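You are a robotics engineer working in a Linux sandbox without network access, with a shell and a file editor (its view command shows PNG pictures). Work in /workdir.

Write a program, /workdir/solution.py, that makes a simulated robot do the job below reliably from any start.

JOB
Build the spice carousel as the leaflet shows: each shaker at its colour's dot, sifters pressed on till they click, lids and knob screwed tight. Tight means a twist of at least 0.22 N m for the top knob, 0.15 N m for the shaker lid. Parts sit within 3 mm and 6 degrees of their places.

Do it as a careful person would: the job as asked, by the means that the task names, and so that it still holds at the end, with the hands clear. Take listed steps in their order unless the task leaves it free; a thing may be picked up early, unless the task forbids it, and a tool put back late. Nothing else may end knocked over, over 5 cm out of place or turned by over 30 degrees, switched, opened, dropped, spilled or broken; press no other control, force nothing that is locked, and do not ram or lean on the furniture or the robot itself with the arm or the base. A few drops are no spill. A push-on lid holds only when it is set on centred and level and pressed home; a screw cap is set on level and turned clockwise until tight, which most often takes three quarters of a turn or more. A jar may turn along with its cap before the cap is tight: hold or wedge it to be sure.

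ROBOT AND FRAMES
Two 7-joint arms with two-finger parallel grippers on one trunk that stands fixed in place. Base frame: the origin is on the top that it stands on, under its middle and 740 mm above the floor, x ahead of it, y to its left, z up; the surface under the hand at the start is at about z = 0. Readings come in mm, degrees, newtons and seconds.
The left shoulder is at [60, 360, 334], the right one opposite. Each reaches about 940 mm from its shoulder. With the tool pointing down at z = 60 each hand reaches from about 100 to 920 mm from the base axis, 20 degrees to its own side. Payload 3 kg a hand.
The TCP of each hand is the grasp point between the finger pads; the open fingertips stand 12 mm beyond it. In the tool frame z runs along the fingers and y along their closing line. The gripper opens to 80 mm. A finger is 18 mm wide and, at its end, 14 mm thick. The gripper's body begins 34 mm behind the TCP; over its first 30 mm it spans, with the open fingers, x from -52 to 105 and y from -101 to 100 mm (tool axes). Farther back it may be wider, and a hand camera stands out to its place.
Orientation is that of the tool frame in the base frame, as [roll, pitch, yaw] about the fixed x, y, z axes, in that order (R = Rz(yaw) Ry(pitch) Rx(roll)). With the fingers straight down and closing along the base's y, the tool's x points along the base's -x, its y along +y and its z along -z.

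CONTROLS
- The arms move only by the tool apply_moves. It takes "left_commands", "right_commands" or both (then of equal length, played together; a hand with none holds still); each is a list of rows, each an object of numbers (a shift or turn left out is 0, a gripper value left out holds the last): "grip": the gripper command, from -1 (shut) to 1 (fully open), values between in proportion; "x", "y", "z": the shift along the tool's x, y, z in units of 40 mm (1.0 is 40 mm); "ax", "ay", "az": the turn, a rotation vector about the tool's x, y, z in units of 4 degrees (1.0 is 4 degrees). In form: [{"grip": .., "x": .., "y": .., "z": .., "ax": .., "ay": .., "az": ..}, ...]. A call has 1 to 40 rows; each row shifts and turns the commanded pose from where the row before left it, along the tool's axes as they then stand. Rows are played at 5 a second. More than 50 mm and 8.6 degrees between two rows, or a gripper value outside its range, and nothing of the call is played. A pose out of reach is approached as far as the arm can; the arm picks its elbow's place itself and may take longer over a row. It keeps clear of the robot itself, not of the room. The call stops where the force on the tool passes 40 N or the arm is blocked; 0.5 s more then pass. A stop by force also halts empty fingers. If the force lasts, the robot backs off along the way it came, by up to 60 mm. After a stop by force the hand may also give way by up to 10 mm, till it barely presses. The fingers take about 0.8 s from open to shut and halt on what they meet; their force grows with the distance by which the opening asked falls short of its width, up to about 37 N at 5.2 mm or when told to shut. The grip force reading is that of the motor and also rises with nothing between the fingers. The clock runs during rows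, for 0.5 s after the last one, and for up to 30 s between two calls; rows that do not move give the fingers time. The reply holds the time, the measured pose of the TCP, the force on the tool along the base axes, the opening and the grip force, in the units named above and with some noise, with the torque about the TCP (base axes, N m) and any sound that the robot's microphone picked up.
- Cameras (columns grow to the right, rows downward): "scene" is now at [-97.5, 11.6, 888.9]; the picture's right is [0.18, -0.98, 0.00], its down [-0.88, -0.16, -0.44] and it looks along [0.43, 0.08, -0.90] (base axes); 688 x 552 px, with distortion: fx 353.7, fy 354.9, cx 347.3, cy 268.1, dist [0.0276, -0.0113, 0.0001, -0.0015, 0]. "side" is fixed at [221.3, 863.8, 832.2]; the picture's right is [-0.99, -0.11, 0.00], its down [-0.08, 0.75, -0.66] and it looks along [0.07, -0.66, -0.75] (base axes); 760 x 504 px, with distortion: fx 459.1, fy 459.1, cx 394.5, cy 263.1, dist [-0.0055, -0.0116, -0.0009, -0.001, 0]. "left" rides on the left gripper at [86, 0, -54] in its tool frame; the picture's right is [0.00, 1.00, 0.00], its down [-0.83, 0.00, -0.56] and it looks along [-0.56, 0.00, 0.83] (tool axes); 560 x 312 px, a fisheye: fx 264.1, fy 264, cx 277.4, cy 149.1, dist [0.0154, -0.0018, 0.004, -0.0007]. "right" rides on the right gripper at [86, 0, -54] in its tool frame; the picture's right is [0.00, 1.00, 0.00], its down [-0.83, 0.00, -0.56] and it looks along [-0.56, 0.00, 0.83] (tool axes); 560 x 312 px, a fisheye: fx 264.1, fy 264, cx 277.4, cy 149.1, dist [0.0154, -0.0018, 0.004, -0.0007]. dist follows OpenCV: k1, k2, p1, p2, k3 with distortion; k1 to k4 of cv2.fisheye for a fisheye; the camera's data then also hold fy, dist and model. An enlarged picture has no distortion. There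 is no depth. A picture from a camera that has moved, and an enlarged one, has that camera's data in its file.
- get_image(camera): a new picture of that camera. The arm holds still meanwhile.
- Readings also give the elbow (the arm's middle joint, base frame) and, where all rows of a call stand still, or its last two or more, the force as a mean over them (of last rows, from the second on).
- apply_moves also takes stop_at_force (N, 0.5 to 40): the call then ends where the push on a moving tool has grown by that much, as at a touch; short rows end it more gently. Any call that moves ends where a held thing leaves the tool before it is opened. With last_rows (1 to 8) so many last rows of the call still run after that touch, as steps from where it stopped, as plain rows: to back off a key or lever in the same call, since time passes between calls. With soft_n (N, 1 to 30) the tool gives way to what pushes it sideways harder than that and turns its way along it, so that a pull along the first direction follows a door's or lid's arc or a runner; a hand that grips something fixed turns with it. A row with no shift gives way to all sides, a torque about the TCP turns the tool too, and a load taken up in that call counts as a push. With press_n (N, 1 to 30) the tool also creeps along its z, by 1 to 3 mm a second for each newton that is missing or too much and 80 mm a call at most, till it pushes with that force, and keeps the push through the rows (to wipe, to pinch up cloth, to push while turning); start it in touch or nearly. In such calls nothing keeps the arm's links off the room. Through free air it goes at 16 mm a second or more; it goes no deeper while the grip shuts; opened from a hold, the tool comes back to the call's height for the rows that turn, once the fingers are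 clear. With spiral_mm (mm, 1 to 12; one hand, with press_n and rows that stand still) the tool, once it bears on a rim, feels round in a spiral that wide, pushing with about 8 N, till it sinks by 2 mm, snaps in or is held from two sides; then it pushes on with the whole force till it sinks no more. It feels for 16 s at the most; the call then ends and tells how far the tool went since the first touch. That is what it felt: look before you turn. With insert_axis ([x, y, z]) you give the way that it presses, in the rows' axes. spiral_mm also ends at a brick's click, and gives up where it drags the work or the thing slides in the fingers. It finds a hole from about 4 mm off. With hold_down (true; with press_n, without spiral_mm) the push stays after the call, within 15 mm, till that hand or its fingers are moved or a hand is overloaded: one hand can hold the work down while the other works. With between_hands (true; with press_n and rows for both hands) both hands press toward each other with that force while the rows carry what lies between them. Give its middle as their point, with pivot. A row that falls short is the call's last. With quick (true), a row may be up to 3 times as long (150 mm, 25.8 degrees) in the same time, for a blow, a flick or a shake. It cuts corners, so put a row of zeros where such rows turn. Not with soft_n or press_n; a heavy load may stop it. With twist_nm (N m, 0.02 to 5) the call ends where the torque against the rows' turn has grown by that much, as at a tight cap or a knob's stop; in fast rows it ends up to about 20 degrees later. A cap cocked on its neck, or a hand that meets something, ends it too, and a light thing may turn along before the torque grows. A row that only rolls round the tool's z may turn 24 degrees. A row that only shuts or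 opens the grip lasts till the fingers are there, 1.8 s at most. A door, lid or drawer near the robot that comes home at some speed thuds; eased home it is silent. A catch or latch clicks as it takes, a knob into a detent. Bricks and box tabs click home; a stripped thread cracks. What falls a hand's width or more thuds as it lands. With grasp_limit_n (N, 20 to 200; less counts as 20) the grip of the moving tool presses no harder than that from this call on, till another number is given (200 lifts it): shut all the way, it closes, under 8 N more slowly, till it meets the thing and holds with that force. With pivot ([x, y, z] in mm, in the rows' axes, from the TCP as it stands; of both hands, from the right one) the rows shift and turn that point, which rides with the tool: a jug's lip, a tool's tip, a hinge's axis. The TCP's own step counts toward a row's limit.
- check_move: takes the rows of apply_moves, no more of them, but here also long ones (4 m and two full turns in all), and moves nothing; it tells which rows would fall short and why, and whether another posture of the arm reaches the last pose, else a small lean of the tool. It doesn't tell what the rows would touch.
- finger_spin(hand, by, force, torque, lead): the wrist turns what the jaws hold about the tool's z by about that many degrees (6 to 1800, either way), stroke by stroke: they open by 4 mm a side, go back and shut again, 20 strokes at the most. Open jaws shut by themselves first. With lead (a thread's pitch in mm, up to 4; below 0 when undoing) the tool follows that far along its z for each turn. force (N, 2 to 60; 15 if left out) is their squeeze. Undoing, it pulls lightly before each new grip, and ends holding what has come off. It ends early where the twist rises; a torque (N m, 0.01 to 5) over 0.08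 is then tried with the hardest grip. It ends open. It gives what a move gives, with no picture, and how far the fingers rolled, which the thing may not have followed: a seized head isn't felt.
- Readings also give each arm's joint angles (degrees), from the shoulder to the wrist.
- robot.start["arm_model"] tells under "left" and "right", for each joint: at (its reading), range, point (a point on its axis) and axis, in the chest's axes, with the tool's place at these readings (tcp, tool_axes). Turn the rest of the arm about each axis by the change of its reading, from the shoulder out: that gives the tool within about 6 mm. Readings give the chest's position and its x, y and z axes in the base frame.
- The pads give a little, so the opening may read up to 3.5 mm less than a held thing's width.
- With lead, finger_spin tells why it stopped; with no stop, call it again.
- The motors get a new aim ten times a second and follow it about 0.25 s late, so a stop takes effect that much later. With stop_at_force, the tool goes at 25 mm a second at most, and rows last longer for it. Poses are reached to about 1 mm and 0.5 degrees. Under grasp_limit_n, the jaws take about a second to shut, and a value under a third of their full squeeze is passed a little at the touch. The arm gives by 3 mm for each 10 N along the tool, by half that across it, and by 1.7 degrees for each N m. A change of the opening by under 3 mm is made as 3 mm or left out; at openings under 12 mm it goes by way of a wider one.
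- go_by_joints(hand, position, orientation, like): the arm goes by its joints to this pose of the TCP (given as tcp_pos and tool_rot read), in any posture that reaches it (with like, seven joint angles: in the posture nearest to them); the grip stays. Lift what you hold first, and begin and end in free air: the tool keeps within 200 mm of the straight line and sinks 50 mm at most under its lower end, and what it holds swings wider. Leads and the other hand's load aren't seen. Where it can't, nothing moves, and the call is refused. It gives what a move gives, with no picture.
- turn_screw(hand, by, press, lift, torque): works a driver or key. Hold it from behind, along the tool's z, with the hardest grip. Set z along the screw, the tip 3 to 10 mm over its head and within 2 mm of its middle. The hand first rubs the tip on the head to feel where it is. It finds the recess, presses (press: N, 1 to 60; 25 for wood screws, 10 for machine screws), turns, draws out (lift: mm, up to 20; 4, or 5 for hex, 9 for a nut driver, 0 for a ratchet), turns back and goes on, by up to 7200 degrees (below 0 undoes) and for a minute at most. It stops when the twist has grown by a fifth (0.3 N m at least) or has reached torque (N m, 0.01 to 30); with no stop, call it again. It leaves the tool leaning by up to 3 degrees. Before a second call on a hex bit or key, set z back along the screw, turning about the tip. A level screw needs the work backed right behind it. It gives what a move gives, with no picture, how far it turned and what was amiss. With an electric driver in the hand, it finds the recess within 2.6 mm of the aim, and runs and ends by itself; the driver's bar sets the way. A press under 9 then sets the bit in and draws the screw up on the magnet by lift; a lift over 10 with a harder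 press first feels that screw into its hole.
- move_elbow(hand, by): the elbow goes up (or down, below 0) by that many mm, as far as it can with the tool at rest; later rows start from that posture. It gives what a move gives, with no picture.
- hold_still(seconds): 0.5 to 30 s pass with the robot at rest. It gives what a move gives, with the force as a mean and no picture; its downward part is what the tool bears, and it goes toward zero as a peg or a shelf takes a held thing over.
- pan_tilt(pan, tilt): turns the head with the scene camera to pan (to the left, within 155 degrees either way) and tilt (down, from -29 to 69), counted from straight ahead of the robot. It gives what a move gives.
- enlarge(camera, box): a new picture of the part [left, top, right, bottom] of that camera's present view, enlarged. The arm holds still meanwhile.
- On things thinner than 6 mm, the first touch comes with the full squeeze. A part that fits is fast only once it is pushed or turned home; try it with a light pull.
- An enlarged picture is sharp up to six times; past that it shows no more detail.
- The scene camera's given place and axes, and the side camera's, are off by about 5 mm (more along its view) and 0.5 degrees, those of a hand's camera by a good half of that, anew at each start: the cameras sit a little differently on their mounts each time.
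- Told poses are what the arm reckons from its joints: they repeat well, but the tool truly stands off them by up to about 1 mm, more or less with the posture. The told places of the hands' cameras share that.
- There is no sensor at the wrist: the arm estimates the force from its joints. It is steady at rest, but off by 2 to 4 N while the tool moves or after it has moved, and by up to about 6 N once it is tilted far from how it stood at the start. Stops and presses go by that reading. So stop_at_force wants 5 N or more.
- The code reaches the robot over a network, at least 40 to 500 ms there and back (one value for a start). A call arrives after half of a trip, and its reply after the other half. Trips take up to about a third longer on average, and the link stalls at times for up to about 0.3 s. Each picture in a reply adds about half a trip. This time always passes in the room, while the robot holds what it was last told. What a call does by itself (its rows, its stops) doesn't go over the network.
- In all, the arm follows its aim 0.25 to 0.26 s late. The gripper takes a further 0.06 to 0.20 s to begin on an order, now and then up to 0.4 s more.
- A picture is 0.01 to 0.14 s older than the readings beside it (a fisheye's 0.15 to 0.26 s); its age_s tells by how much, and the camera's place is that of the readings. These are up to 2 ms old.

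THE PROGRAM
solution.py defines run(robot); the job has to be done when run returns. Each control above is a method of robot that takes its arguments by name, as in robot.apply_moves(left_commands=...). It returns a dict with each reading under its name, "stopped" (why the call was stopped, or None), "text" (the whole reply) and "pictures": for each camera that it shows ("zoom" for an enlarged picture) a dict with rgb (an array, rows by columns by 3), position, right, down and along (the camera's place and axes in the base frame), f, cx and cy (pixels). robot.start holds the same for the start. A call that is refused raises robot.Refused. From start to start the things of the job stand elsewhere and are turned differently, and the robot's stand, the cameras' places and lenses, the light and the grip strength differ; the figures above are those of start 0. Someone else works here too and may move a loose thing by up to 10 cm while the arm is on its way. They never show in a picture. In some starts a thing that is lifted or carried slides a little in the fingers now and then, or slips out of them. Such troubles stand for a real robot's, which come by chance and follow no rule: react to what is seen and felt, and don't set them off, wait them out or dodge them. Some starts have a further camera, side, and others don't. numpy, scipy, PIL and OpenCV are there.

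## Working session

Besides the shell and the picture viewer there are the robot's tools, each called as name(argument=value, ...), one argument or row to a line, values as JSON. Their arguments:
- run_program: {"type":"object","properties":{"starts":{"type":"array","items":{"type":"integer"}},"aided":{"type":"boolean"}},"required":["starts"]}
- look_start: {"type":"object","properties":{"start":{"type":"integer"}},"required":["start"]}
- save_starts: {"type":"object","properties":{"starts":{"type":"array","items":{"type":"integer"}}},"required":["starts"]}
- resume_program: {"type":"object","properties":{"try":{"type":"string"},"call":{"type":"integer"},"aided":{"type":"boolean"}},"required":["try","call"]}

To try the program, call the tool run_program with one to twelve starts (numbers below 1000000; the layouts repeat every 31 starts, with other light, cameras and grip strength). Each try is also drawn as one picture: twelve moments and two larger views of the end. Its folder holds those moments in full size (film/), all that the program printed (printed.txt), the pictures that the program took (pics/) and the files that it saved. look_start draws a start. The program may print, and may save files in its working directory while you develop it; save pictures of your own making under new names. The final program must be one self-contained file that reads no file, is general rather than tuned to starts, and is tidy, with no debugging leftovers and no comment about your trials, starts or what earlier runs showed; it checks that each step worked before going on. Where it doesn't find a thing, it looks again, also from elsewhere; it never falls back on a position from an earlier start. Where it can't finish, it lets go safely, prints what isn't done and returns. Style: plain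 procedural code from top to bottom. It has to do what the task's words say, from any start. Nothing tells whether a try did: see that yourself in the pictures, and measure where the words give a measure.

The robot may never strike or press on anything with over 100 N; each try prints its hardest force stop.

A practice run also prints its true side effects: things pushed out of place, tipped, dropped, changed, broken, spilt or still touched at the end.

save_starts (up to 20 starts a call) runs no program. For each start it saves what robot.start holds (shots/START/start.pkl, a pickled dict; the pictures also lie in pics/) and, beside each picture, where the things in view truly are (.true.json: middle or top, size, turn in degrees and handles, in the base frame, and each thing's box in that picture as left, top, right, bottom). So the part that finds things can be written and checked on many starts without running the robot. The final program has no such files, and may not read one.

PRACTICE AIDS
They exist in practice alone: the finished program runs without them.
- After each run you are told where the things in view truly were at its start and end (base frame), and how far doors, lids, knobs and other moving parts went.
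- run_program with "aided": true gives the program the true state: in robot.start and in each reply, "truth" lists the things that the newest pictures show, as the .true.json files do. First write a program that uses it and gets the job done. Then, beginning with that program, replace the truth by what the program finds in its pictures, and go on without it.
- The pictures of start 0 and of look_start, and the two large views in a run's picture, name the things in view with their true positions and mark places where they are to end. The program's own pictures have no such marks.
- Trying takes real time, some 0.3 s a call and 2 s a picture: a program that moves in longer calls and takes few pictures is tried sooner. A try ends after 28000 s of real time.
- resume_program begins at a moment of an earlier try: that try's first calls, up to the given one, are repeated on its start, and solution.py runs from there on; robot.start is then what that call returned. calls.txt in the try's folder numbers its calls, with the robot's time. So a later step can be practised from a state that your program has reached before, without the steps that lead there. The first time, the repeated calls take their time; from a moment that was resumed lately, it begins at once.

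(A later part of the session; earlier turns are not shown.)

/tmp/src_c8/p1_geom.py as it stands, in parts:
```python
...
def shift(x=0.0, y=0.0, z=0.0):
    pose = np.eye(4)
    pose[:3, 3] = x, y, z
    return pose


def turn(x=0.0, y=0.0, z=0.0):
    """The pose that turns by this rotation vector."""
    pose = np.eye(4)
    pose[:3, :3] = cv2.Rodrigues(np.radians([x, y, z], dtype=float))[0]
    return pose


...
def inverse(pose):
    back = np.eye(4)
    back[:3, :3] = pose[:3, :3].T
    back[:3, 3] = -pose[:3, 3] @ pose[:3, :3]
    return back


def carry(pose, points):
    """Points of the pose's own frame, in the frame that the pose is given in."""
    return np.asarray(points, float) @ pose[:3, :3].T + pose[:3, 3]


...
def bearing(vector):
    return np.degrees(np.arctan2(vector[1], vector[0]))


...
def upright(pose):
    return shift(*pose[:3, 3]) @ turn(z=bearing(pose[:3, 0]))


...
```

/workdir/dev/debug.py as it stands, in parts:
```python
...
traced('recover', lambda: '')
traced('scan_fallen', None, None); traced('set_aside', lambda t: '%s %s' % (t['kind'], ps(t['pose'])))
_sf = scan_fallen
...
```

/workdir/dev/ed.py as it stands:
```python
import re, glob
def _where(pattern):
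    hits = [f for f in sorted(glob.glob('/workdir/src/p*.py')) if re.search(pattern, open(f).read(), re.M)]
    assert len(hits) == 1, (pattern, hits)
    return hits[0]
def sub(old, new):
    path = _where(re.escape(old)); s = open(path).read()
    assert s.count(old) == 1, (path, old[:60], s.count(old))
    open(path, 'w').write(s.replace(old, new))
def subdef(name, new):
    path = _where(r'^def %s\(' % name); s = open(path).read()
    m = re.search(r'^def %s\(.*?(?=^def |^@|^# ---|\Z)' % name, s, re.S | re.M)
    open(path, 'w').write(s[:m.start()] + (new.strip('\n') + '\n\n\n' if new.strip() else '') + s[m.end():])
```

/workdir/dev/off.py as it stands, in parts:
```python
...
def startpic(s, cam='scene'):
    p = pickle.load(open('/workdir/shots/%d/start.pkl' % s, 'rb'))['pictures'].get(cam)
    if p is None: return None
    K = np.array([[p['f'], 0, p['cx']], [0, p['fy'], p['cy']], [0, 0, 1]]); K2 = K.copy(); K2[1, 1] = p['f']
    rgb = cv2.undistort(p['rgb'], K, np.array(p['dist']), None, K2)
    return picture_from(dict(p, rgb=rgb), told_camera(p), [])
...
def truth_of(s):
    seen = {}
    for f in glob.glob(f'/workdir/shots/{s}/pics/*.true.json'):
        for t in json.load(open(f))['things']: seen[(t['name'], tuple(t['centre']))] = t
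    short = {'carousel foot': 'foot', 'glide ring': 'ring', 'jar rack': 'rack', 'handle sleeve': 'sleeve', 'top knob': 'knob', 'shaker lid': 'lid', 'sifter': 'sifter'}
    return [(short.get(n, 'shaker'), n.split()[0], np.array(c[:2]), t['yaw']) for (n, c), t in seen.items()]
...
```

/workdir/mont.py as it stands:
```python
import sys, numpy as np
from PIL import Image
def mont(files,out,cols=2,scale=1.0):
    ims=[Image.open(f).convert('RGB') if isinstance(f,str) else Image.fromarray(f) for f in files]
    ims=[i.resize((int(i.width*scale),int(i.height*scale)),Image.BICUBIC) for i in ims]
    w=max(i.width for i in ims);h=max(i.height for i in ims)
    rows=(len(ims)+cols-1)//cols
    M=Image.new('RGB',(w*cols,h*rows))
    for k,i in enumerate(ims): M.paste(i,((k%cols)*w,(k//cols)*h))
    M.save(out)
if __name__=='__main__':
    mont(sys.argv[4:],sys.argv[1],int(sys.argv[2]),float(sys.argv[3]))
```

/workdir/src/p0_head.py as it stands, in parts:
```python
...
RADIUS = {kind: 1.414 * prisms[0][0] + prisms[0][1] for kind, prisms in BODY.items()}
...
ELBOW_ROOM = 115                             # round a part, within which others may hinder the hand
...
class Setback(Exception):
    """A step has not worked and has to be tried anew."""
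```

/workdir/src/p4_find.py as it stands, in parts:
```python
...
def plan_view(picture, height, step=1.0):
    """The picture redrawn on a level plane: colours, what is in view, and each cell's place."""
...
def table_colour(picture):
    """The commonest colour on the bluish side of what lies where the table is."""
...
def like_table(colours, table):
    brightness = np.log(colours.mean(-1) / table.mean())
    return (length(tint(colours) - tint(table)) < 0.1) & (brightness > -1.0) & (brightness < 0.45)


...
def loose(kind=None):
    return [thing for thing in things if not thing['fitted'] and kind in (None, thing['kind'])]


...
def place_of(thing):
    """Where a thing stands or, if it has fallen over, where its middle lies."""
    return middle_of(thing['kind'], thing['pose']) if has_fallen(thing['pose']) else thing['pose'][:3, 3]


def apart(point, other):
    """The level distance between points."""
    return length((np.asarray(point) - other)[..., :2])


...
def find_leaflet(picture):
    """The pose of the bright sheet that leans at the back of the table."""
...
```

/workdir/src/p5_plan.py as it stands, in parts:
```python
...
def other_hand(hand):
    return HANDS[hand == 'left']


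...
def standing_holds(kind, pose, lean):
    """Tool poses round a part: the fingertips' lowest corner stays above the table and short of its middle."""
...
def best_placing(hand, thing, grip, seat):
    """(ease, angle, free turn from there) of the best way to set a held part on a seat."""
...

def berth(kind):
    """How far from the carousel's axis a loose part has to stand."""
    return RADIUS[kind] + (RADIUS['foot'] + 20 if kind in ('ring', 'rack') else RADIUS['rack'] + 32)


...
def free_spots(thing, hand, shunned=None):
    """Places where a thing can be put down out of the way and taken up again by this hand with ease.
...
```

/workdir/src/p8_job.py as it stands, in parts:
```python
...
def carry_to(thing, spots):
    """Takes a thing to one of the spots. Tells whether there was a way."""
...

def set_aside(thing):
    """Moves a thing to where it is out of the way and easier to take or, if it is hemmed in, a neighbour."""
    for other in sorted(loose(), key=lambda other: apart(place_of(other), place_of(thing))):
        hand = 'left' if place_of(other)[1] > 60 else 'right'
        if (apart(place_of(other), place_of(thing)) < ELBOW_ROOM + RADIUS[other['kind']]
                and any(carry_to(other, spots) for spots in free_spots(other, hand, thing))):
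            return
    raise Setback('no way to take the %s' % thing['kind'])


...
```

```bash
cd /workdir && cat > /tmp/ed1.py <<'E'
exec(open('/workdir/dev/ed.py').read())
subdef('set_aside','''def set_aside(thing, seats=()):
    """Moves a thing to where it is out of the way and easier to take or, if it is hemmed in, a neighbour."""
    for other in sorted(loose(), key=lambda other: apart(place_of(other), place_of(thing))):
        if apart(place_of(other), place_of(thing)) < ELBOW_ROOM + RADIUS[other['kind']]:
            hand = next_hand(other, seats if other is thing else ())
            if any(carry_to(other, spots) for spots in free_spots(other, hand, thing)):
                return
    raise Setback('no way to take the %s' % thing['kind'])
''')
sub('''def berth(kind):''','''def next_hand(thing, seats):
    """The hand that is to take a thing up later: the nearer one, unless that has no room at any of the seats."""
    near = 'left' if place_of(thing)[1] > 60 else 'right'
    eases = (best_placing(near, thing, inverse(hold) @ thing['pose'], seat)[0] for seat in seats
             for lean in seat['leans'] for hold in standing_holds(thing['kind'], thing['pose'], lean)[:9:3])
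    return near if not seats or any(worth > 1.5 for worth in eases) else other_hand(near)


def berth(kind):''')
sub('''        set_aside(thing)
    raise Setback('no way to bring''','''        set_aside(thing, seats)
    raise Setback('no way to bring''')
E
python3 /tmp/ed1.py; export OMP_NUM_THREADS=1; (V=1 timeout 570 python3 dev/fake.py 1:4 0:5 1:5 2:5 3:5 5:5 6:5 > /tmp/f1.txt 2>&1 & timeout 570 python3 dev/fake.py 3:4 5:4 6:4 7:4 8:4 7:5 8:5 0:6 1:6 > /tmp/f2.txt 2>&1; wait); cat /tmp/f1.txt /tmp/f2.txt | cut -c1-450
```

```text
1 4 ok 84s site [320. 140.] moves 8 strokes [240, 70, 100, 100, 100, 40] {} []
['shaker[399  92]>[ 420 -120]', 'lid[379  11]>[ 480 -260]', 'lid[486 124]>[220 -20]', 'knob[456 262]>[440 340]', 'sifter[285 101]>[460 260]', 'sifter[460 260]>[460 640]', 'foot[351 219]>[320 140]', 'sifter[460 640]>[520 -60]']
0 5 DUE shaker [array([ 337., -266.]), array([ 448., -290.]), array([694., -95.])] 50s site [360. 220.] moves 4 strokes [240] {'no way to take the shaker': 12} []
['sleeve[383 182]>[420  40]', 'knob[429 261]>[380 -20]', 'sifter[335 131]>[240 -80]', 'foot[270 246]>[360 220]']
1 5 ok 59s site [480. -80.] moves 5 strokes [240, 100, 100, 100, 100, 100] {} []
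['shaker[382 -68]>[ 500 -320]', 'shaker[ 562 -217]>[ 660 -160]', 'shaker[ 420 -225]>[ 580 -240]', 'shaker[546   5]>[660 -40]', 'foot[324 273]>[480 -80]']
2 5 ok 79s site [320. 160.] moves 6 strokes [240, 100, 100, 100, 70, 40] {'no clear way for the left hand': 2} []
['shaker[428 177]>[560 -20]', 'lid[382  31]>[ 580 -140]', 'knob[446 259]>[420 560]', 'foot[163 162]>[320 160]', 'sifter[  99 -144]>[480 -80]', 'lid[ 247 -293]>[ 440 -200]']
3 5 ok 41s site [361. 118.] moves 1 strokes [240, 100, 100, 70, 100, 40] {} []
['knob[431 242]>[440 300]']
5 5 ok 57s site [340. 140.] moves 4 strokes [240, 80, 100, 100, 100, 40] {} []
['shaker[332  73]>[ 340 -140]', 'sleeve[421 152]>[240   0]', 'lid[199  55]>[180   0]', 'foot[231 191]>[340 140]']
6 5 ok 54s site [320. 140.] moves 6 strokes [240, 100, 100, 70, 100, 40] {'no clear way for the right hand': 3} []
['lid[384  44]>[ 500 -340]', 'sifter[342 131]>[ 320 -120]', 'foot[364 238]>[320 140]', 'sleeve[264 315]>[140 120]', 'sleeve[264 315]>[160  80]', 'sleeve[264 315]>[420   0]']
3 4 ok 42s site [360. 180.] moves 4 strokes [240, 100, 100, 100, 80, 40] {'no clear way for the right hand': 1} []
5 4 ok 67s site [320. 160.] moves 5 strokes [140, 100, 100, 70, 70, 40] {} []
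6 4 ok 45s site [320. 140.] moves 3 strokes [240, 100, 70, 100, 100, 40] {} []
7 4 ok 48s site [380. 200.] moves 4 strokes [240, 100, 100, 100, 100, 50] {} []
8 4 ok 49s site [360. 180.] moves 5 strokes [240, 100, 100, 100, 90, 40] {'no clear way for the right hand': 1} []
7 5 ok 63s site [360. 160.] moves 5 strokes [240, 100, 100, 100, 100, 40] {} ['LIMIT right [340. -60.  78.] -90', 'LIMIT right [340. -60.  78.] -90']
8 5 ok 68s site [400.   0.] moves 4 strokes [240, 100, 100, 100, 100, 100] {} ['LIMIT right [ 448. -264.   78.] -90', 'LIMIT right [ 448. -264.   78.] -90']
0 6 ok 74s site [360. 220.] moves 10 strokes [240, 70, 100, 100, 100, 40] {'no clear way for the right hand': 1, 'no clear way for the left hand': 2} ['LIMIT right [380. 283. 183.] -1', 'LIMIT right [380. 283. 193.] -1']
1 6 ok 68s site [320. 160.] moves 6 strokes [240, 70, 100, 100, 100, 40] {} []
```

```bash
cd /workdir && cat > /tmp/lay.py <<'E'
exec(open('/workdir/dev/off.py').read())
for s in range(16):
    p=startpic(s); L=find_leaflet(p)
    colours, shown, places = plan_view(p, 0, 5.0)
    bare = ndimage.binary_opening(like_table(colours + 2.0, table_colour(p)) & shown, iterations=3)
    back = places[bare.sum(1) > 30, 0, 0].max()
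    Lf=upright(shift(*L[:3,3])@turn(z=bearing(L[:3,1])-90))
    out=[]
    for k,n,xy,yaw in truth_of(s):
        q=carry(inverse(Lf),[*xy,0])
        if q[0]>-45: out.append('%s(%.0f,%.0f) side %.0f in %.0f wall %.0f'%(k,*xy,abs(q[1])-210,q[0],back-xy[0]))
    print(s,L[:2,3].round(),back,out)
E
python3 /tmp/lay.py
```

```text
0 [568. 174.] 800.0 ['shaker(517,-303) side 268 in -34 wall 283', 'shaker(636,-132) side 93 in 79 wall 164']
1 [520. 294.] 765.0 ['shaker(550,-127) side 212 in 1 wall 215', 'shaker(549,35) side 50 in 11 wall 216']
2 [490. 294.] 715.0 ['shaker(474,-260) side 344 in 23 wall 241', 'shaker(430,4) side 83 in -40 wall 285', 'shaker(482,-124) side 208 in 21 wall 233']
3 [544. 162.] 785.0 ['shaker(520,-181) side 132 in -36 wall 265']
4 [562.  90.] 780.0 ['shaker(594,-331) side 212 in 17 wall 186']
5 [520. 186.] 740.0 ['shaker(493,-175) side 151 in -27 wall 247']
6 [544. 144.] 760.0 ['shaker(614,-162) side 96 in 70 wall 146', 'shaker(513,-50) side -16 in -31 wall 247', 'shaker(500,-229) side 163 in -44 wall 260', 'knob(505,317) side -37 in -39 wall 255']
7 [568. 228.] 805.0 []
8 [562. 264.] 800.0 []
9 [544. 156.] 780.0 ['shaker(549,-289) side 234 in -26 wall 231']
10 [568. 186.] 795.0 ['shaker(538,-179) side 154 in -43 wall 257']
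11 [574.  72.] 795.0 ['shaker(590,-336) side 198 in 16 wall 205']
12 [502. 282.] 720.0 ['shaker(507,-267) side 338 in 24 wall 213', 'shaker(498,-14) side 86 in 6 wall 222']
13 [556. 156.] 765.0 ['shaker(605,-166) side 112 in 49 wall 160', 'shaker(593,-248) side 194 in 37 wall 172']
14 [550. 132.] 775.0 []
15 [562. 204.] 780.0 ['shaker(538,-63) side 58 in -15 wall 242']
```

```bash
cd /workdir && dev/mk && grep -n "^RESUME\|^STEPS" solution.py && python3 -c "import ast;ast.parse(open('solution.py').read())"
```

```text
2189 lines
2163:RESUME = None
2182:STEPS = 999
```

run_program(
  starts=[7,9,0,3,11,12],
)

```text
start 7: the program ran to its end; ended at 439 s after 255 calls; force stops 0; side effects: none; picture: runs/031_start7/film.png
truly, at the start (base frame, mm): carousel foot middle [384.0, 213.0, 79.0], turned -13.0 degrees; glide ring middle [252.0, 328.0, 5.0], turned 173.0 degrees; jar rack middle [374.0, 570.0, 31.0], turned 100.0 degrees; handle sleeve middle [505.0, 255.0, 30.0], turned -64.0 degrees; cumin shaker middle [437.0, -153.0, 42.0], turned -93.0 degrees; chilli shaker middle [496.0, 96.0, 42.0], turned -90.0 degrees; garlic shaker middle [351.0, -270.0, 42.0], turned 69.0 degrees; oregano shaker middle [407.0, 77.0, 42.0], turned -104.0 degrees; paprika shaker middle [463.0, -61.0, 42.0], turned -73.0 degrees; top knob middle [460.0, 347.0, 12.0], turned -46.0 degrees; sifter middle [145.0, 142.0, 5.0], turned 148.0 degrees; shaker lid middle [246.0, 177.0, 12.0], turned -105.0 degrees; sifter middle [109.0, 66.0, 5.0], turned 9.0 degrees; shaker lid middle [224.0, 95.0, 12.0], turned -150.0 degrees; sifter middle [232.0, 13.0, 5.0], turned 76.0 degrees; shaker lid middle [354.0, 2.0, 12.0], turned -134.0 degrees
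truly, at the end (base frame, mm): carousel foot middle [360.0, 199.0, 79.0], turned -13.0 degrees; glide ring middle [252.0, 328.0, 5.0], turned 173.0 degrees; jar rack middle [374.0, 570.0, 31.0], turned 100.0 degrees; handle sleeve middle [505.0, 255.0, 30.0], turned -64.0 degrees; cumin shaker middle [437.0, -153.0, 42.0], turned -93.0 degrees; chilli shaker middle [496.0, 96.0, 42.0], turned -90.0 degrees; garlic shaker middle [351.0, -270.0, 42.0], turned 69.0 degrees; oregano shaker middle [440.0, 20.0, 42.0], turned -88.0 degrees; paprika shaker middle [463.0, -61.0, 42.0], turned -73.0 degrees; top knob middle [460.0, 347.0, 12.0], turned -46.0 degrees; sifter middle [145.0, 142.0, 5.0], turned 148.0 degrees; shaker lid middle [340.0, -80.0, 12.0], turned -155.0 degrees; sifter middle [109.0, 66.0, 5.0], turned 9.0 degrees; shaker lid middle [224.0, 95.0, 12.0], turned -150.0 degrees; sifter middle [232.0, 13.0, 5.0], turned 76.0 degrees; shaker lid middle [354.0, 2.0, 12.0], turned -134.0 degrees
356 s: the right hand has not got where it should
358 s: no clear way for the right hand
361 s: no clear way for the right hand
364 s: no clear way for the right hand
367 s: no clear way for the right hand
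370 s: no clear way for the right hand
374 s: the right hand has not got where it should
375 s: no clear way for the right hand
378 s: no clear way for the right hand
381 s: no clear way for the right hand
383 s: no clear way for the right hand
386 s: no clear way for the right hand
388 s: no clear way for the right hand
393 s: no clear way for the right hand
398 s: no clear way for the right hand
402 s: no clear way for the right hand
407 s: no clear way for the right hand
411 s: no clear way for the right hand
416 s: no clear way for the right hand
420 s: no clear way for the right hand
425 s: no clear way for the right hand
430 s: no clear way for the right hand
434 s: no clear way for the right hand
439 s: no clear way for the right hand
not done: 1 x ring
not done: 1 x rack
not done: 1 x sleeve
not done: 1 x knob
not done: 5 x shaker
not done: 5 x sifter
not done: 5 x lid

start 9: the program crashed; ended at 1550 s after 770 calls; force stops 0; side effects: none; picture: runs/031_start9/film.png
truly, at the start (base frame, mm): carousel foot middle [320.0, 190.0, 79.0], turned -90.0 degrees; glide ring middle [179.0, 145.0, 5.0], turned 32.0 degrees; jar rack middle [344.0, 452.0, 31.0], turned 140.0 degrees; handle sleeve middle [187.0, 266.0, 30.0], turned -134.0 degrees; cumin shaker middle [382.0, -223.0, 42.0], turned -79.0 degrees; chilli shaker middle [456.0, 74.0, 42.0], turned 110.0 degrees; garlic shaker middle [549.0, -289.0, 42.0], turned 96.0 degrees; oregano shaker middle [456.0, -34.0, 42.0], turned 161.0 degrees; paprika shaker middle [450.0, -159.0, 42.0], turned 105.0 degrees; top knob middle [474.0, 213.0, 12.0], turned -6.0 degrees; sifter middle [163.0, 62.0, 5.0], turned -3.0 degrees; shaker lid middle [336.0, 29.0, 12.0], turned -37.0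 degrees; sifter middle [259.0, -41.0, 5.0], turned 116.0 degrees; shaker lid middle [361.0, -50.0, 12.0], turned 79.0 degrees; sifter middle [133.0, -129.0, 5.0], turned -91.0 degrees; shaker lid middle [330.0, -123.0, 12.0], turned -110.0 degrees
truly, at the end (base frame, mm): carousel foot middle [339.0, 200.0, 79.0], turned -90.0 degrees; glide ring middle [339.0, 200.0, 18.0], turned 31.0 degrees; jar rack middle [340.0, 199.0, 54.0], turned 91.0 degrees; handle sleeve middle [339.0, 199.0, 115.0], turned -33.0 degrees; cumin shaker middle [406.0, 202.0, 70.0], turned 2.0 degrees; chilli shaker middle [360.0, 263.0, 70.0], turned -107.0 degrees; garlic shaker middle [285.0, 237.0, 70.0], turned 55.0 degrees; oregano shaker middle [288.0, 159.0, 70.0], turned 127.0 degrees; paprika shaker middle [362.0, 137.0, 70.0], turned -161.0 degrees; top knob middle [339.0, 200.0, 157.0], turned -16.0 degrees; sifter middle [360.0, 263.0, 110.0], turned 149.0 degrees; shaker lid middle [336.0, 29.0, 12.0], turned -37.0 degrees; sifter middle [288.0, 159.0, 110.0], turned 12.0 degrees; shaker lid middle [361.0, -50.0, 12.0], turned 79.0 degrees; sifter middle [406.0, 202.0, 110.0], turned -166.0 degrees; shaker lid middle [330.0, -123.0, 12.0], turned -110.0 degrees
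580 s: the sleeve does not sit on its place
888 s: the shaker does not sit on its place
1057 s: the shaker does not sit on its place
1438 s: the left hand has not got where it should
Traceback (most recent call last):
  File "solution.py", line 2175, in run
    try: _run(robot)
         ~~~~^^^^^^^
  File "solution.py", line 2082, in run
    while due() and persist(advance):
                    ~~~~~~~^^^^^^^^^
  File "solution.py", line 2189, in persist
    return _persist2(step, *a)
  File "solution.py", line 2162, in persist
    return _persist(step, *a)
  File "solution.py", line 1881, in persist
    step(*arguments)
    ~~~~^^^^^^^^^^^^
  File "solution.py", line 2069, in advance
    fit(*next_part(kind))
         ~~~~~~~~~^^^^^^
  File "solution.py", line 2112, in outer
    try: r = inner(*a, **k)
             ~~~~~^^^^^^^^^
  File "solution.py", line 2017, in next_part
    set_aside(thing, seats)
    ~~~~~~~~~^^^^^^^^^^^^^^
  File "solution.py", line 2111, in outer
    if before: log(name, before(*a, **k)); DBG['depth'] += 1
                         ~~~~~~^^^^^^^^^
TypeError: <lambda>() takes 1 positional argument but 2 were given

start 0: the program crashed; ended at 1273 s after 697 calls; force stops 0; side effects: none; picture: runs/031_start0/film.png
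truly, at the start (base frame, mm): carousel foot middle [227.0, 332.0, 79.0], turned 83.0 degrees; glide ring middle [164.0, 153.0, 5.0], turned 142.0 degrees; jar rack middle [448.0, 515.0, 31.0], turned -6.0 degrees; handle sleeve middle [317.0, 208.0, 30.0], turned -165.0 degrees; cumin shaker middle [389.0, -247.0, 42.0], turned -124.0 degrees; chilli shaker middle [498.0, 112.0, 42.0], turned -37.0 degrees; garlic shaker middle [517.0, -303.0, 42.0], turned -119.0 degrees; oregano shaker middle [386.0, -86.0, 42.0], turned 131.0 degrees; paprika shaker middle [636.0, -132.0, 42.0], turned -167.0 degrees; top knob middle [431.0, 285.0, 12.0], turned -143.0 degrees; sifter middle [287.0, 149.0, 5.0], turned 104.0 degrees; shaker lid middle [331.0, 72.0, 12.0], turned 147.0 degrees; sifter middle [120.0, -2.0, 5.0], turned -167.0 degrees; shaker lid middle [310.0, -28.0, 12.0], turned -169.0 degrees; sifter middle [130.0, -133.0, 5.0], turned -99.0 degrees; shaker lid middle [459.0, -170.0, 12.0], turned 154.0 degrees
truly, at the end (base frame, mm): carousel foot middle [321.0, 141.0, 79.0], turned 83.0 degrees; glide ring middle [321.0, 141.0, 18.0], turned 142.0 degrees; jar rack middle [321.0, 141.0, 54.0], turned 18.0 degrees; handle sleeve middle [321.0, 142.0, 115.0], turned 103.0 degrees; cumin shaker middle [342.0, 78.0, 70.0], turned -72.0 degrees; chilli shaker middle [387.0, 141.0, 70.0], turned 90.0 degrees; garlic shaker middle [342.0, 205.0, 70.0], turned 72.0 degrees; oregano shaker middle [267.0, 181.0, 70.0], turned 54.0 degrees; paprika shaker middle [267.0, 101.0, 70.0], turned -144.0 degrees; top knob middle [321.0, 141.0, 157.0], turned 13.0 degrees; sifter middle [387.0, 141.0, 110.0], turned -96.0 degrees; shaker lid middle [480.0, 220.0,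 12.0], turned 59.0 degrees; sifter middle [342.0, 78.0, 110.0], turned 161.0 degrees; shaker lid middle [310.0, -28.0, 12.0], turned -169.0 degrees; sifter middle [342.0, 205.0, 110.0], turned -108.0 degrees; shaker lid middle [459.0, -170.0, 12.0], turned 154.0 degrees
227 s: the fingers have missed the lid
959 s: the shaker has slipped out of the fingers
Traceback (most recent call last):
  File "solution.py", line 2175, in run
    try: _run(robot)
         ~~~~^^^^^^^
  File "solution.py", line 2082, in run
    while due() and persist(advance):
                    ~~~~~~~^^^^^^^^^
  File "solution.py", line 2189, in persist
    return _persist2(step, *a)
  File "solution.py", line 2162, in persist
    return _persist(step, *a)
  File "solution.py", line 1881, in persist
    step(*arguments)
    ~~~~^^^^^^^^^^^^
  File "solution.py", line 2069, in advance
    fit(*next_part(kind))
         ~~~~~~~~~^^^^^^
  File "solution.py", line 2112, in outer
    try: r = inner(*a, **k)
             ~~~~~^^^^^^^^^
  File "solution.py", line 2017, in next_part
    set_aside(thing, seats)
    ~~~~~~~~~^^^^^^^^^^^^^^
  File "solution.py", line 2111, in outer
    if before: log(name, before(*a, **k)); DBG['depth'] += 1
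                         ~~~~~~^^^^^^^^^
TypeError: <lambda>() takes 1 positional argument but 2 were given

start 3: the program ran to its end; ended at 1782 s after 1074 calls; force stops 0; side effects: none; picture: runs/031_start3/film.png
truly, at the start (base frame, mm): carousel foot middle [356.0, 148.0, 79.0], turned 8.0 degrees; glide ring middle [161.0, 94.0, 5.0], turned -179.0 degrees; jar rack middle [256.0, 505.0, 31.0], turned 12.0 degrees; handle sleeve middle [227.0, 278.0, 30.0], turned 148.0 degrees; cumin shaker middle [488.0, -306.0, 42.0], turned 169.0 degrees; chilli shaker middle [460.0, -15.0, 42.0], turned -90.0 degrees; garlic shaker middle [441.0, -487.0, 42.0], turned 116.0 degrees; oregano shaker middle [476.0, -91.0, 42.0], turned -65.0 degrees; paprika shaker middle [520.0, -181.0, 42.0], turned -104.0 degrees; top knob middle [384.0, 263.0, 12.0], turned 154.0 degrees; sifter middle [249.0, -67.0, 5.0], turned -86.0 degrees; shaker lid middle [317.0, -30.0, 12.0], turned -121.0 degrees; sifter middle [116.0, -12.0, 5.0], turned -148.0 degrees; shaker lid middle [404.0, -162.0, 12.0], turned -97.0 degrees; sifter middle [163.0, -216.0, 5.0], turned 172.0 degrees; shaker lid middle [327.0, -109.0, 12.0], turned -126.0 degrees
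truly, at the end (base frame, mm): carousel foot middle [356.0, 148.0, 79.0], turned 7.0 degrees; glide ring middle [356.0, 148.0, 18.0], turned -172.0 degrees; jar rack middle [356.0, 148.0, 54.0], turned -134.0 degrees; handle sleeve middle [357.0, 148.0, 115.0], turned 70.0 degrees; cumin shaker middle [309.0, 196.0, 70.0], turned 135.0 degrees; chilli shaker middle [298.0, 117.0, 70.0], turned -63.0 degrees; garlic shaker middle [368.0, 83.0, 70.0], turned -172.0 degrees; oregano shaker middle [422.0, 138.0, 70.0], turned 80.0 degrees; paprika shaker middle [386.0, 207.0, 70.0], turned 63.0 degrees; top knob middle [356.0, 148.0, 157.0], turned 135.0 degrees; sifter middle [422.0, 138.0, 110.0], turned 146.0 degrees; shaker lid middle [422.0, 138.0, 106.0], turned -132.0 degrees; sifter middle [386.0, 207.0, 110.0], turned -84.0 degrees; shaker lid middle [368.0, 83.0, 106.0], turned -140.0 degrees; sifter middle [368.0, 83.0, 110.0], turned 100.0 degrees; shaker lid middle [386.0, 207.0, 105.0], turned 46.0 degrees

start 11: the program crashed; ended at 1230 s after 682 calls; force stops 0; side effects: none; picture: runs/031_start11/film.png
truly, at the start (base frame, mm): carousel foot middle [197.0, 77.0, 79.0], turned 76.0 degrees; glide ring middle [415.0, 42.0, 5.0], turned -65.0 degrees; jar rack middle [299.0, 448.0, 31.0], turned -128.0 degrees; handle sleeve middle [318.0, 123.0, 30.0], turned 53.0 degrees; cumin shaker middle [489.0, -265.0, 42.0], turned -162.0 degrees; chilli shaker middle [415.0, -59.0, 42.0], turned -40.0 degrees; garlic shaker middle [590.0, -336.0, 42.0], turned 26.0 degrees; oregano shaker middle [450.0, -171.0, 42.0], turned -85.0 degrees; paprika shaker middle [415.0, -253.0, 42.0], turned 90.0 degrees; top knob middle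 [433.0, 179.0, 12.0], turned -80.0 degrees; sifter middle [191.0, -57.0, 5.0], turned 104.0 degrees; shaker lid middle [316.0, -39.0, 12.0], turned 98.0 degrees; sifter middle [197.0, -127.0, 5.0], turned -126.0 degrees; shaker lid middle [362.0, -143.0, 12.0], turned -76.0 degrees; sifter middle [205.0, -206.0, 5.0], turned -43.0 degrees; shaker lid middle [348.0, -265.0, 12.0], turned -62.0 degrees
truly, at the end (base frame, mm): carousel foot middle [280.0, 120.0, 79.0], turned 76.0 degrees; glide ring middle [280.0, 120.0, 18.0], turned -66.0 degrees; jar rack middle [280.0, 121.0, 54.0], turned 165.0 degrees; handle sleeve middle [281.0, 120.0, 115.0], turned 56.0 degrees; cumin shaker middle [299.0, 185.0, 70.0], turned 75.0 degrees; chilli shaker middle [225.0, 158.0, 70.0], turned -33.0 degrees; garlic shaker middle [228.0, 79.0, 70.0], turned 39.0 degrees; oregano shaker middle [304.0, 59.0, 70.0], turned 21.0 degrees; paprika shaker middle [347.0, 124.0, 70.0], turned -87.0 degrees; top knob middle [280.0, 120.0, 157.0], turned 128.0 degrees; sifter middle [304.0, 59.0, 110.0], turned 177.0 degrees; shaker lid middle [316.0, -39.0, 12.0], turned 98.0 degrees; sifter middle [347.0, 124.0, 110.0], turned 87.0 degrees; shaker lid middle [362.0, -143.0, 12.0], turned -76.0 degrees; sifter middle [299.0, 185.0, 110.0], turned -109.0 degrees; shaker lid middle [348.0, -265.0, 12.0], turned -62.0 degrees
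84 s: the views of the ring do not agree
1195 s: no clear way for the right hand
Traceback (most recent call last):
  File "solution.py", line 2175, in run
    try: _run(robot)
         ~~~~^^^^^^^
  File "solution.py", line 2082, in run
    while due() and persist(advance):
                    ~~~~~~~^^^^^^^^^
  File "solution.py", line 2189, in persist
    return _persist2(step, *a)
  File "solution.py", line 2162, in persist
    return _persist(step, *a)
  File "solution.py", line 1881, in persist
    step(*arguments)
    ~~~~^^^^^^^^^^^^
  File "solution.py", line 2069, in advance
    fit(*next_part(kind))
         ~~~~~~~~~^^^^^^
  File "solution.py", line 2112, in outer
    try: r = inner(*a, **k)
             ~~~~~^^^^^^^^^
  File "solution.py", line 2017, in next_part
    set_aside(thing, seats)
    ~~~~~~~~~^^^^^^^^^^^^^^
  File "solution.py", line 2111, in outer
    if before: log(name, before(*a, **k)); DBG['depth'] += 1
                         ~~~~~~^^^^^^^^^
TypeError: <lambda>() takes 1 positional argument but 2 were given

start 12: the program crashed; ended at 2046 s after 1161 calls; force stops 1, the hardest at 40 N; side effects: none; picture: runs/031_start12/film.png
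truly, at the start (base frame, mm): carousel foot middle [401.0, 236.0, 79.0], turned 8.0 degrees; glide ring middle [276.0, 224.0, 5.0], turned 67.0 degrees; jar rack middle [413.0, 622.0, 31.0], turned 179.0 degrees; handle sleeve middle [258.0, 516.0, 30.0], turned 171.0 degrees; cumin shaker middle [396.0, -184.0, 42.0], turned 178.0 degrees; chilli shaker middle [393.0, 113.0, 42.0], turned 112.0 degrees; garlic shaker middle [507.0, -267.0, 42.0], turned -146.0 degrees; oregano shaker middle [384.0, 34.0, 42.0], turned -52.0 degrees; paprika shaker middle [498.0, -14.0, 42.0], turned -83.0 degrees; top knob middle [415.0, 370.0, 12.0], turned 115.0 degrees; sifter middle [113.0, 28.0, 5.0], turned 150.0 degrees; shaker lid middle [268.0, 114.0, 12.0], turned 139.0 degrees; sifter middle [183.0, 118.0, 5.0], turned -167.0 degrees; shaker lid middle [283.0, 31.0, 12.0], turned -91.0 degrees; sifter middle [264.0, -70.0, 5.0], turned -106.0 degrees; shaker lid middle [331.0, -63.0, 12.0], turned 175.0 degrees
truly, at the end (base frame, mm): carousel foot middle [339.0, 201.0, 79.0], turned 6.0 degrees; glide ring middle [339.0, 201.0, 18.0], turned 68.0 degrees; jar rack middle [339.0, 200.0, 54.0], turned 161.0 degrees; handle sleeve middle [339.0, 200.0, 115.0], turned 169.0 degrees; cumin shaker middle [361.0, 263.0, 70.0], turned -110.0 degrees; chilli shaker middle [286.0, 240.0, 70.0], turned 53.0 degrees; garlic shaker middle [286.0, 162.0, 70.0], turned -145.0 degrees; oregano shaker middle [359.0, 137.0, 70.0], turned 13.0 degrees; paprika shaker middle [405.0, 199.0, 70.0], turned 87.0 degrees; top knob middle [339.0, 201.0, 157.0], turned -47.0 degrees; sifter middle [286.0, 162.0, 110.0], turned -17.0 degrees; shaker lid middle [405.0, 199.0, 106.0],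 turned 96.0 degrees; sifter middle [359.0, 137.0, 110.0], turned -168.0 degrees; shaker lid middle [359.0, 137.0, 105.0], turned -167.0 degrees; sifter middle [361.0, 263.0, 110.0], turned 143.0 degrees; shaker lid middle [361.0, 263.0, 106.0], turned -145.0 degrees
83 s: the views of the sifter do not agree
432 s: the fingers have missed the ring
1441 s: no room to set the sifter on its place
Traceback (most recent call last):
  File "solution.py", line 2175, in run
    try: _run(robot)
         ~~~~^^^^^^^
  File "solution.py", line 2082, in run
    while due() and persist(advance):
                    ~~~~~~~^^^^^^^^^
  File "solution.py", line 2189, in persist
    return _persist2(step, *a)
  File "solution.py", line 2162, in persist
    return _persist(step, *a)
  File "solution.py", line 1881, in persist
    step(*arguments)
    ~~~~^^^^^^^^^^^^
  File "solution.py", line 2069, in advance
    fit(*next_part(kind))
         ~~~~~~~~~^^^^^^
  File "solution.py", line 2112, in outer
    try: r = inner(*a, **k)
             ~~~~~^^^^^^^^^
  File "solution.py", line 2017, in next_part
    set_aside(thing, seats)
    ~~~~~~~~~^^^^^^^^^^^^^^
  File "solution.py", line 2111, in outer
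    if before: log(name, before(*a, **k)); DBG['depth'] += 1
                         ~~~~~~^^^^^^^^^
TypeError: <lambda>() takes 1 positional argument but 2 were given
```

```bash
cd /workdir && sed -i "s#traced('set_aside', lambda t: #traced('set_aside', lambda t, *a: #" dev/debug.py && grep -n -B14 -A8 "!!" runs/031_start7/log.txt | head -60 | cut -c1-260
```

```text
61- 292.3 c153  take -> (384.5 213.9 128.2 h240.0 l-0.2) F[0.4, -2.8, -0.4] M[0.72, 0.04, 0.15] gap 9.9
62- 294.6 c154  put_down right [360. 200.]
63- 300.7 c158   fit_in_hand -> e043 foot reach 2 shift [-0.1 -0.1  0.6] turn [ 0.  -0.6 -0. ] w 0.70
64- 315.3 c165  take_in -> e044 foot(360,200) ring(252,330) lid(224,96) sleeve(506,255) sifter(147,143) knob(460,347) | 20 loose
65- 321.2 c167  take_in -> e045 foot(360,200) ring(252,330) lid(224,96) sleeve(506,256) sifter(147,143) knob(460,347) | 20 loose
66- 321.2 c167  next_part =========== ring
67- 333.5 c174   take_in -> e046 ring(252,329) sifter(146,145) knob(460,347) | 19 loose
68- 333.5 c174   plan_carry -> ring [252.4 329.4   0.8] ('right', '(252.4 329.4 15.0 h220.0 l-12.0)', '(360.5 199.7 14.3 y0.0 t0.0)')
69- 333.5 c174  take right ring
70- 353.0 c182     .  ['right hand out of reach, approached as far as the arm can: row 3 (row 3: the arm would meet the other arm; short by 18.0 mm and 1.0 degrees)'] (278.4 330.3 126.9 h219.4 l-11.9) F [0.9, -1.1, 1.5] M [0.26, -0.01, 0.09] gap 79.7
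71- 353.0 c182   swing_to odd (263.6 338.8 121.7 h220.0 l-12.0) [ 34.  77.  73.  64. -61.  87.  55.]
72- 353.0 c182   swing_to odd (263.6 338.8 121.7 h220.0 l-12.0) [ 34.  77.  73.  64. -61.  87.  55.]
73- 353.0 c182   swing_to odd (263.6 338.8 121.7 h220.0 l-12.0) [ 34.  77.  73.  64. -61.  87.  55.]
74- 355.9 c183     .  ['right hand out of reach, approached as far as the arm can: row 1 (row 1: the arm would meet the other arm; short by 23.0 mm and 0.0 degrees)'] (269.9 334.8 105.2 h219.3 l-11.8) F [-0.3, -2.3, -1.0] M [0.39, -0.02, -0.02] gap 63.7
75: 355.9 c183   !! travel Setback('the right hand has not got where it should')
76- 355.9 c183  recover 
77- 358.0 c185     .  ['right hand out of reach, approached as far as the arm can: row 1 (row 1: the arm would meet the other arm; short by 15.0 mm and 0.0 degrees)'] (271.0 335.6 107.4 h219.4 l-11.8) F [0.4, -2.2, -1.0] M [0.36, -0.01, -0.06] gap 76.7
78- 358.0 c185  find_carousel 
79: 358.0 c185   !! travel Setback('no clear way for the right hand')
80- 358.0 c185  recover 
81- 361.3 c187     .  ['right hand out of reach, approached as far as the arm can: row 1 (row 1: the arm would meet the other arm; short by 17.0 mm and 0.0 degrees)'] (271.0 335.6 107.4 h219.3 l-11.8) F [0.3, -2.2, -0.9] M [0.36, -0.01, -0.05] gap 79.7
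82- 361.3 c187  find_carousel 
83: 361.3 c187   !! travel Setback('no clear way for the right hand')
84- 361.3 c187  recover 
85- 364.1 c189     .  ['right hand out of reach, approached as far as the arm can: row 1 (row 1: the arm would meet the other arm; short by 17.0 mm and 0.0 degrees)'] (271.0 335.6 107.4 h219.3 l-11.8) F [0.2, -2.3, -1.0] M [0.36, -0.02, -0.05] gap 79.7
86- 364.1 c189  find_carousel 
87: 364.1 c189   !! travel Setback('no clear way for the right hand')
88- 364.1 c189  recover 
89- 366.8 c191     .  ['right hand out of reach, approached as far as the arm can: row 1 (row 1: the arm would meet the other arm; short by 17.0 mm and 0.0 degrees)'] (271.0 335.6 107.4 h219.3 l-11.8) F [0.3, -2.3, -1.0] M [0.36, -0.01, -0.05] gap 79.7
90- 366.8 c191  find_carousel 
91: 366.8 c191   !! travel Setback('no clear way for the right hand')
92- 366.8 c191  recover 
93- 369.6 c193     .  ['right hand out of reach, approached as far as the arm can: row 1 (row 1: the arm would meet the other arm; short by 17.0 mm and 0.0 degrees)'] (271.0 335.6 107.4 h219.3 l-11.8) F [0.3, -2.3, -1.0] M [0.36, -0.02, -0.05] gap 79.7
94- 369.6 c193  find_carousel 
95: 369.6 c193   !! travel Setback('no clear way for the right hand')
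96- 369.6 c193  recover 
97- 372.4 c195     .  ['right hand out of reach, approached as far as the arm can: row 1 (row 1: the arm would meet the other arm; short by 17.0 mm and 0.0 degrees)'] (271.0 335.6 107.4 h219.3 l-11.8) F [0.3, -2.3, -0.9] M [0.36, -0.01, -0.06] gap 79.7
98- 372.4 c195  find_carousel 
99- 373.6 c196     .  ['right hand out of reach, approached as far as the arm can: row 1 (row 1: the arm would meet the other arm; short by 42.0 mm and 0.0 degrees)'] (271.0 335.6 107.4 h219.3 l-11.8) F [0.4, -2.3, -0.9] M [0.36, -0.01, -0.06] gap 79.7
100: 373.6 c196   !! travel Setback('the right hand has not got where it should')
101- 373.6 c196  recover 
102- 375.4 c198     .  ['right hand out of reach, approached as far as the arm can: row 1 (row 1: the arm would meet the other arm; short by 17.0 mm and 0.0 degrees)'] (271.0 335.6 107.4 h219.3 l-11.8) F [0.4, -2.4, -0.9] M [0.36, -0.01, -0.05] gap 79.7
103- 375.4 c198  find_carousel 
104: 375.4 c198   !! travel Setback('no clear way for the right hand')
105- 375.4 c198  recover 
106- 378.0 c200     .  ['right hand out of reach, approached as far as the arm can: row 1 (row 1: the arm would meet the other arm; short by 17.0 mm and 0.0 degrees)'] (271.0 335.6 107.4 h219.3 l-11.8) F [0.4, -2.3, -0.9] M [0.36, -0.01, -0.05] gap 79.7
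107- 378.0 c200  find_carousel 
108: 378.0 c200   !! travel Setback('no clear way for the right hand')
109- 378.0 c200  recover 
110- 380.6 c202     .  ['right hand out of reach, approached as far as the arm can: row 1 (row 1: the arm would meet the other arm; short by 17.0 mm and 0.0 degrees)'] (271.0 335.6 107.4 h219.3 l-11.8) F [0.3, -2.3, -1.0] M [0.36, -0.01, -0.06] gap 79.7
111- 380.6 c202  find_carousel 
112: 380.6 c202   !! travel Setback('no clear way for the right hand')
113- 380.6 c202  recover 
114- 383.2 c204     .  ['right hand out of reach, approached as far as the arm can: row 1 (row 1: the arm would meet the other arm; short by 17.0 mm and 0.0 degrees)'] (271.0 335.6 107.4 h219.3 l-11.8) F [0.3, -2.3, -0.9] M [0.36, -0.02, -0.06] gap 79.7
115- 383.2 c204  find_carousel 
116: 383.2 c204   !! travel Setback('no clear way for the right hand')
117- 383.2 c204  recover 
118- 385.9 c206     .  ['right hand out of reach, approached as far as the arm can: row 1 (row 1: the arm would meet the other arm; short by 17.0 mm and 0.0 degrees)'] (271.0 335.6 107.4 h219.3 l-11.8) F [0.4, -2.4, -0.9] M [0.37, -0.01, -0.06] gap 79.7
119- 385.9 c206  find_carousel 
120: 385.9 c206   !! travel Setback('no clear way for the right hand')
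```

```bash
cd /workdir && grep -B9 -A3 "!!" runs/031_start9/log.txt | cut -c1-230 | head -70
```

```text
 556.9 c271  take -> (165.7 -35.6 54.1 h210.0 l0.1) F[-0.7, -2.2, 4.5] M[0.27, -0.1, -0.02] gap 25.6
 556.9 c271  bring right
 565.0 c276   locate -> e071 rack (340.5 199.3 19.7 y2.0 t0.0) was (339.2 200.3 23.3 y2.0 t0.0) w 0.77
 565.0 c277   fit_in_hand -> e072 sleeve reach 2 shift [-0.2  0.1  0.1] turn [-0. -0.  0.] w 0.68
 568.7 c279   fit_in_hand -> e073 sleeve reach 2 shift [-0.  -0.1  0.1] turn [ 0.  0. -0.] w 0.68
 576.9 c281   lower_onto -> True over -0.6 (339.8 199.9 138.9 h212.1 l0.1) F[-2.5, 1.7, 8.1] M[0.04, -0.12, 0.05] gap 25.6
 576.9 c281  bring -> stroke 0 over -0.6 off [-0.4  0.7] (339.8 199.9 138.9 h212.1 l0.1) F[-2.5, 1.7, 8.1] M[0.04, -0.12, 0.05] gap 25.6 J [ 62.  28.   2. 110.  -2.  42.  32.]
 580.4 c284  locate -> e074 sleeve (340.1 199.8 82.1 y2.0 t0.0) was (340.5 199.3 85.3 y2.0 t0.0) w 0.76
 580.4 c284  lose_sight_of sleeve [340.5 199.3  85.3]
 580.4 c284  !! check_seated Setback('the sleeve does not sit on its place')
 580.4 c284  recover 
 580.4 c284  find_carousel 
 584.9 c287   locate -> e075 rack (340.5 200.0 19.8 y2.1 t0.0) was (340.5 199.3 23.3 y2.0 t0.0) w 0.78
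--
 863.4 c399  take -> (455.2 75.8 78.1 h249.9 l11.8) F[-2.5, -2.7, 3.3] M[0.19, -0.32, -0.11] gap 34.9
 863.4 c399  bring right
 874.8 c404   locate -> e091 rack (337.7 199.4 19.7 y1.6 t0.0) was (340.8 199.6 23.3 y1.7 t0.0) w 0.71
 874.8 c405   fit_in_hand -> e092 shaker reach 2 shift [-0.  -0.3  0.1] turn [ 0.1 -0.   0.3] w 0.73
 879.7 c407   fit_in_hand -> e093 shaker reach 2 shift [-0.1 -0.   0. ] turn [ 0.1 -0.   0.1] w 0.72
 884.9 c409   lower_onto -> True over -0.7 (356.2 262.8 106.8 h34.0 l11.8) F[-2.6, -2.6, 6.7] M[0.25, -0.24, 0.08] gap 34.8
 884.9 c409  bring -> stroke 0 over -0.7 off [ 0.6 -0. ] (356.2 262.8 106.8 h34.0 l11.8) F[-2.6, -2.6, 6.7] M[0.25, -0.24, 0.08] gap 34.8 J [  61.   46.    4.   81.    3.   63. -152.]
 888.2 c412  locate -> e094 shaker (357.4 263.0 26.9 y73.7 t0.0) was (356.5 262.8 29.3 y73.6 t0.0) w 0.75
 888.2 c412  lose_sight_of shaker [356.5 262.8  29.3]
 888.2 c412  !! check_seated Setback('the shaker does not sit on its place')
 888.2 c412  recover 
 891.6 c414  find_carousel 
 897.1 c417   locate -> e095 rack (340.3 199.5 19.7 y1.7 t0.0) was (337.7 199.4 23.3 y1.6 t0.0) w 0.82
--
1032.7 c489  take -> (450.7 -159.4 78.2 h194.8 l12.0) F[0.2, 0.3, 2.0] M[-0.05, 0.03, 0.12] gap 35.0
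1032.7 c489  bring right
1043.0 c494   locate -> e116 rack (339.8 200.8 20.5 y1.6 t0.0) was (340.6 198.6 23.3 y1.5 t0.0) w 0.72
1043.0 c495   fit_in_hand -> e117 shaker reach 2 shift [-0.5  0.3  0.5] turn [-0.5 -0.1 -1.3] w 0.66
1048.0 c497   fit_in_hand -> e118 shaker reach 2 shift [ 0.  -0.1 -0.2] turn [ 0.2 -0.2  0.4] w 0.70
1053.2 c499   lower_onto -> True over -0.3 (362.0 138.4 107.4 h-70.4 l11.6) F[-2.3, 0.6, 7.2] M[-0.32, -0.09, -0.02] gap 35.0
1053.2 c499  bring -> stroke 0 over -0.3 off [-0.  -0.2] (362.0 138.4 107.4 h-70.4 l11.6) F[-2.3, 0.6, 7.2] M[-0.32, -0.09, -0.02] gap 35.0 J [ 55.  24.   3. 125.  18.  25. -68.]
1056.9 c502  locate -> e119 shaker (362.5 137.8 26.7 y-69.3 t0.0) was (362.0 138.5 29.3 y-70.4 t0.0) w 0.77
1056.9 c502  lose_sight_of shaker [362.  138.5  29.3]
1056.9 c502  !! check_seated Setback('the shaker does not sit on its place')
1056.9 c502  recover 
1060.3 c504  find_carousel 
1064.5 c507   locate -> e120 rack (340.7 199.2 20.0 y1.8 t0.0) was (339.8 200.8 23.3 y1.6 t0.0) w 0.79
--
1413.2 c700  press_sifter -> True
1413.2 c701  locate -> e169 sifter (362.5 137.4 105.0 y-70.6 t0.0) was (363.5 136.6 105.4 y-70.6 t0.0) w 0.76
1413.2 c701  next_part =========== sifter
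1421.5 c703   swing_to odd (170.8 -122.6 268.8 h188.5 l-25.0) [ 52.  -2.  18. 130.  29.  60.  61.]
1422.9 c705   take_in -> e170 lid(330,-122) lid(309,-203) lid(361,-49) lid(336,30) sifter(196,-268) sifter(133,-128) | 7 loose
1422.9 c705   plan_carry -> sifter [ 133.3 -128.     0.4] ('left', '(133.3 -128.0 15.0 h100.0 l12.0)', '(406.2 201.4 104.8 y1.4 t0.0)')
1422.9 c705  take left sifter
1435.1 c710   locate -> e171 sifter (133.6 -128.2 -0.1 y0.0 t0.0) was (133.3 -128.0 0.4 y0.0 t0.0) w 0.78
1438.5 c711     . row 2 (left hand): the arm was blocked (arm near the robot's body)  (132.4 -122.6 41.9 h99.8 l11.9) F [-1.1, -0.1, -1.3] M [0.14, -0.14, -0.12] gap 48.7
1438.5 c711   !! take Setback('the left hand has not got where it should')
1438.5 c711  recover 
1441.4 c713  find_carousel 
1458.7 c722   locate -> e172 rack (340.7 199.3 20.6 y1.7 t0.0) was (339.9 199.5 23.3 y1.7 t0.0) w 0.71
--
1518.9 c750   fit_in_hand -> e180 sifter reach 2 shift [ 0.1  0.  -0.1] turn [0.  0.1 0. ] w 0.74
1518.9 c750   lower_onto -> True over 3.2 (406.2 201.8 125.6 h-41.1 l13.5) F[0.5, 1.0, 1.2] M[0.06, -0.02, 0.03] gap 34.6
1518.9 c750  bring -> stroke 0 over 3.2 off [-0.1 -0. ] (406.2 201.8 125.6 h-41.1 l13.5) F[0.5, 1.0, 1.2] M[0.06, -0.02, 0.03] gap 34.6 J [  29.    1.   -4.  151.   -5.   41. -191.]
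1535.5 c763    .  ['heard: snap'] (403.3 205.2 127.9 h-41.0 l13.2) F [-3.9, 2.5, 20.5] M [0.13, -0.27, -0.06] gap 0.0
1538.5 c765  press_sifter -> True
1538.5 c766  locate -> e181 sifter (406.6 202.0 105.3 y-1.0 t0.0) was (406.3 201.8 105.3 y-1.0 t0.0) w 0.73
1538.5 c766  next_part =========== sifter
1549.1 c770   take_in -> e182 lid(309,-203) lid(379,-346) lid(330,-122) sifter(196,-269) | 6 loose
1549.1 c770   plan_carry -> sifter [ 196.  -268.6    0.3] None
1549.1 c770   !! next_part TypeError('<lambda>() takes 1 positional argument but 2 were given')
1549.1 c770  Traceback (most recent call last):
  File "solution.py", line 2175, in run
    try: _run(robot)
```

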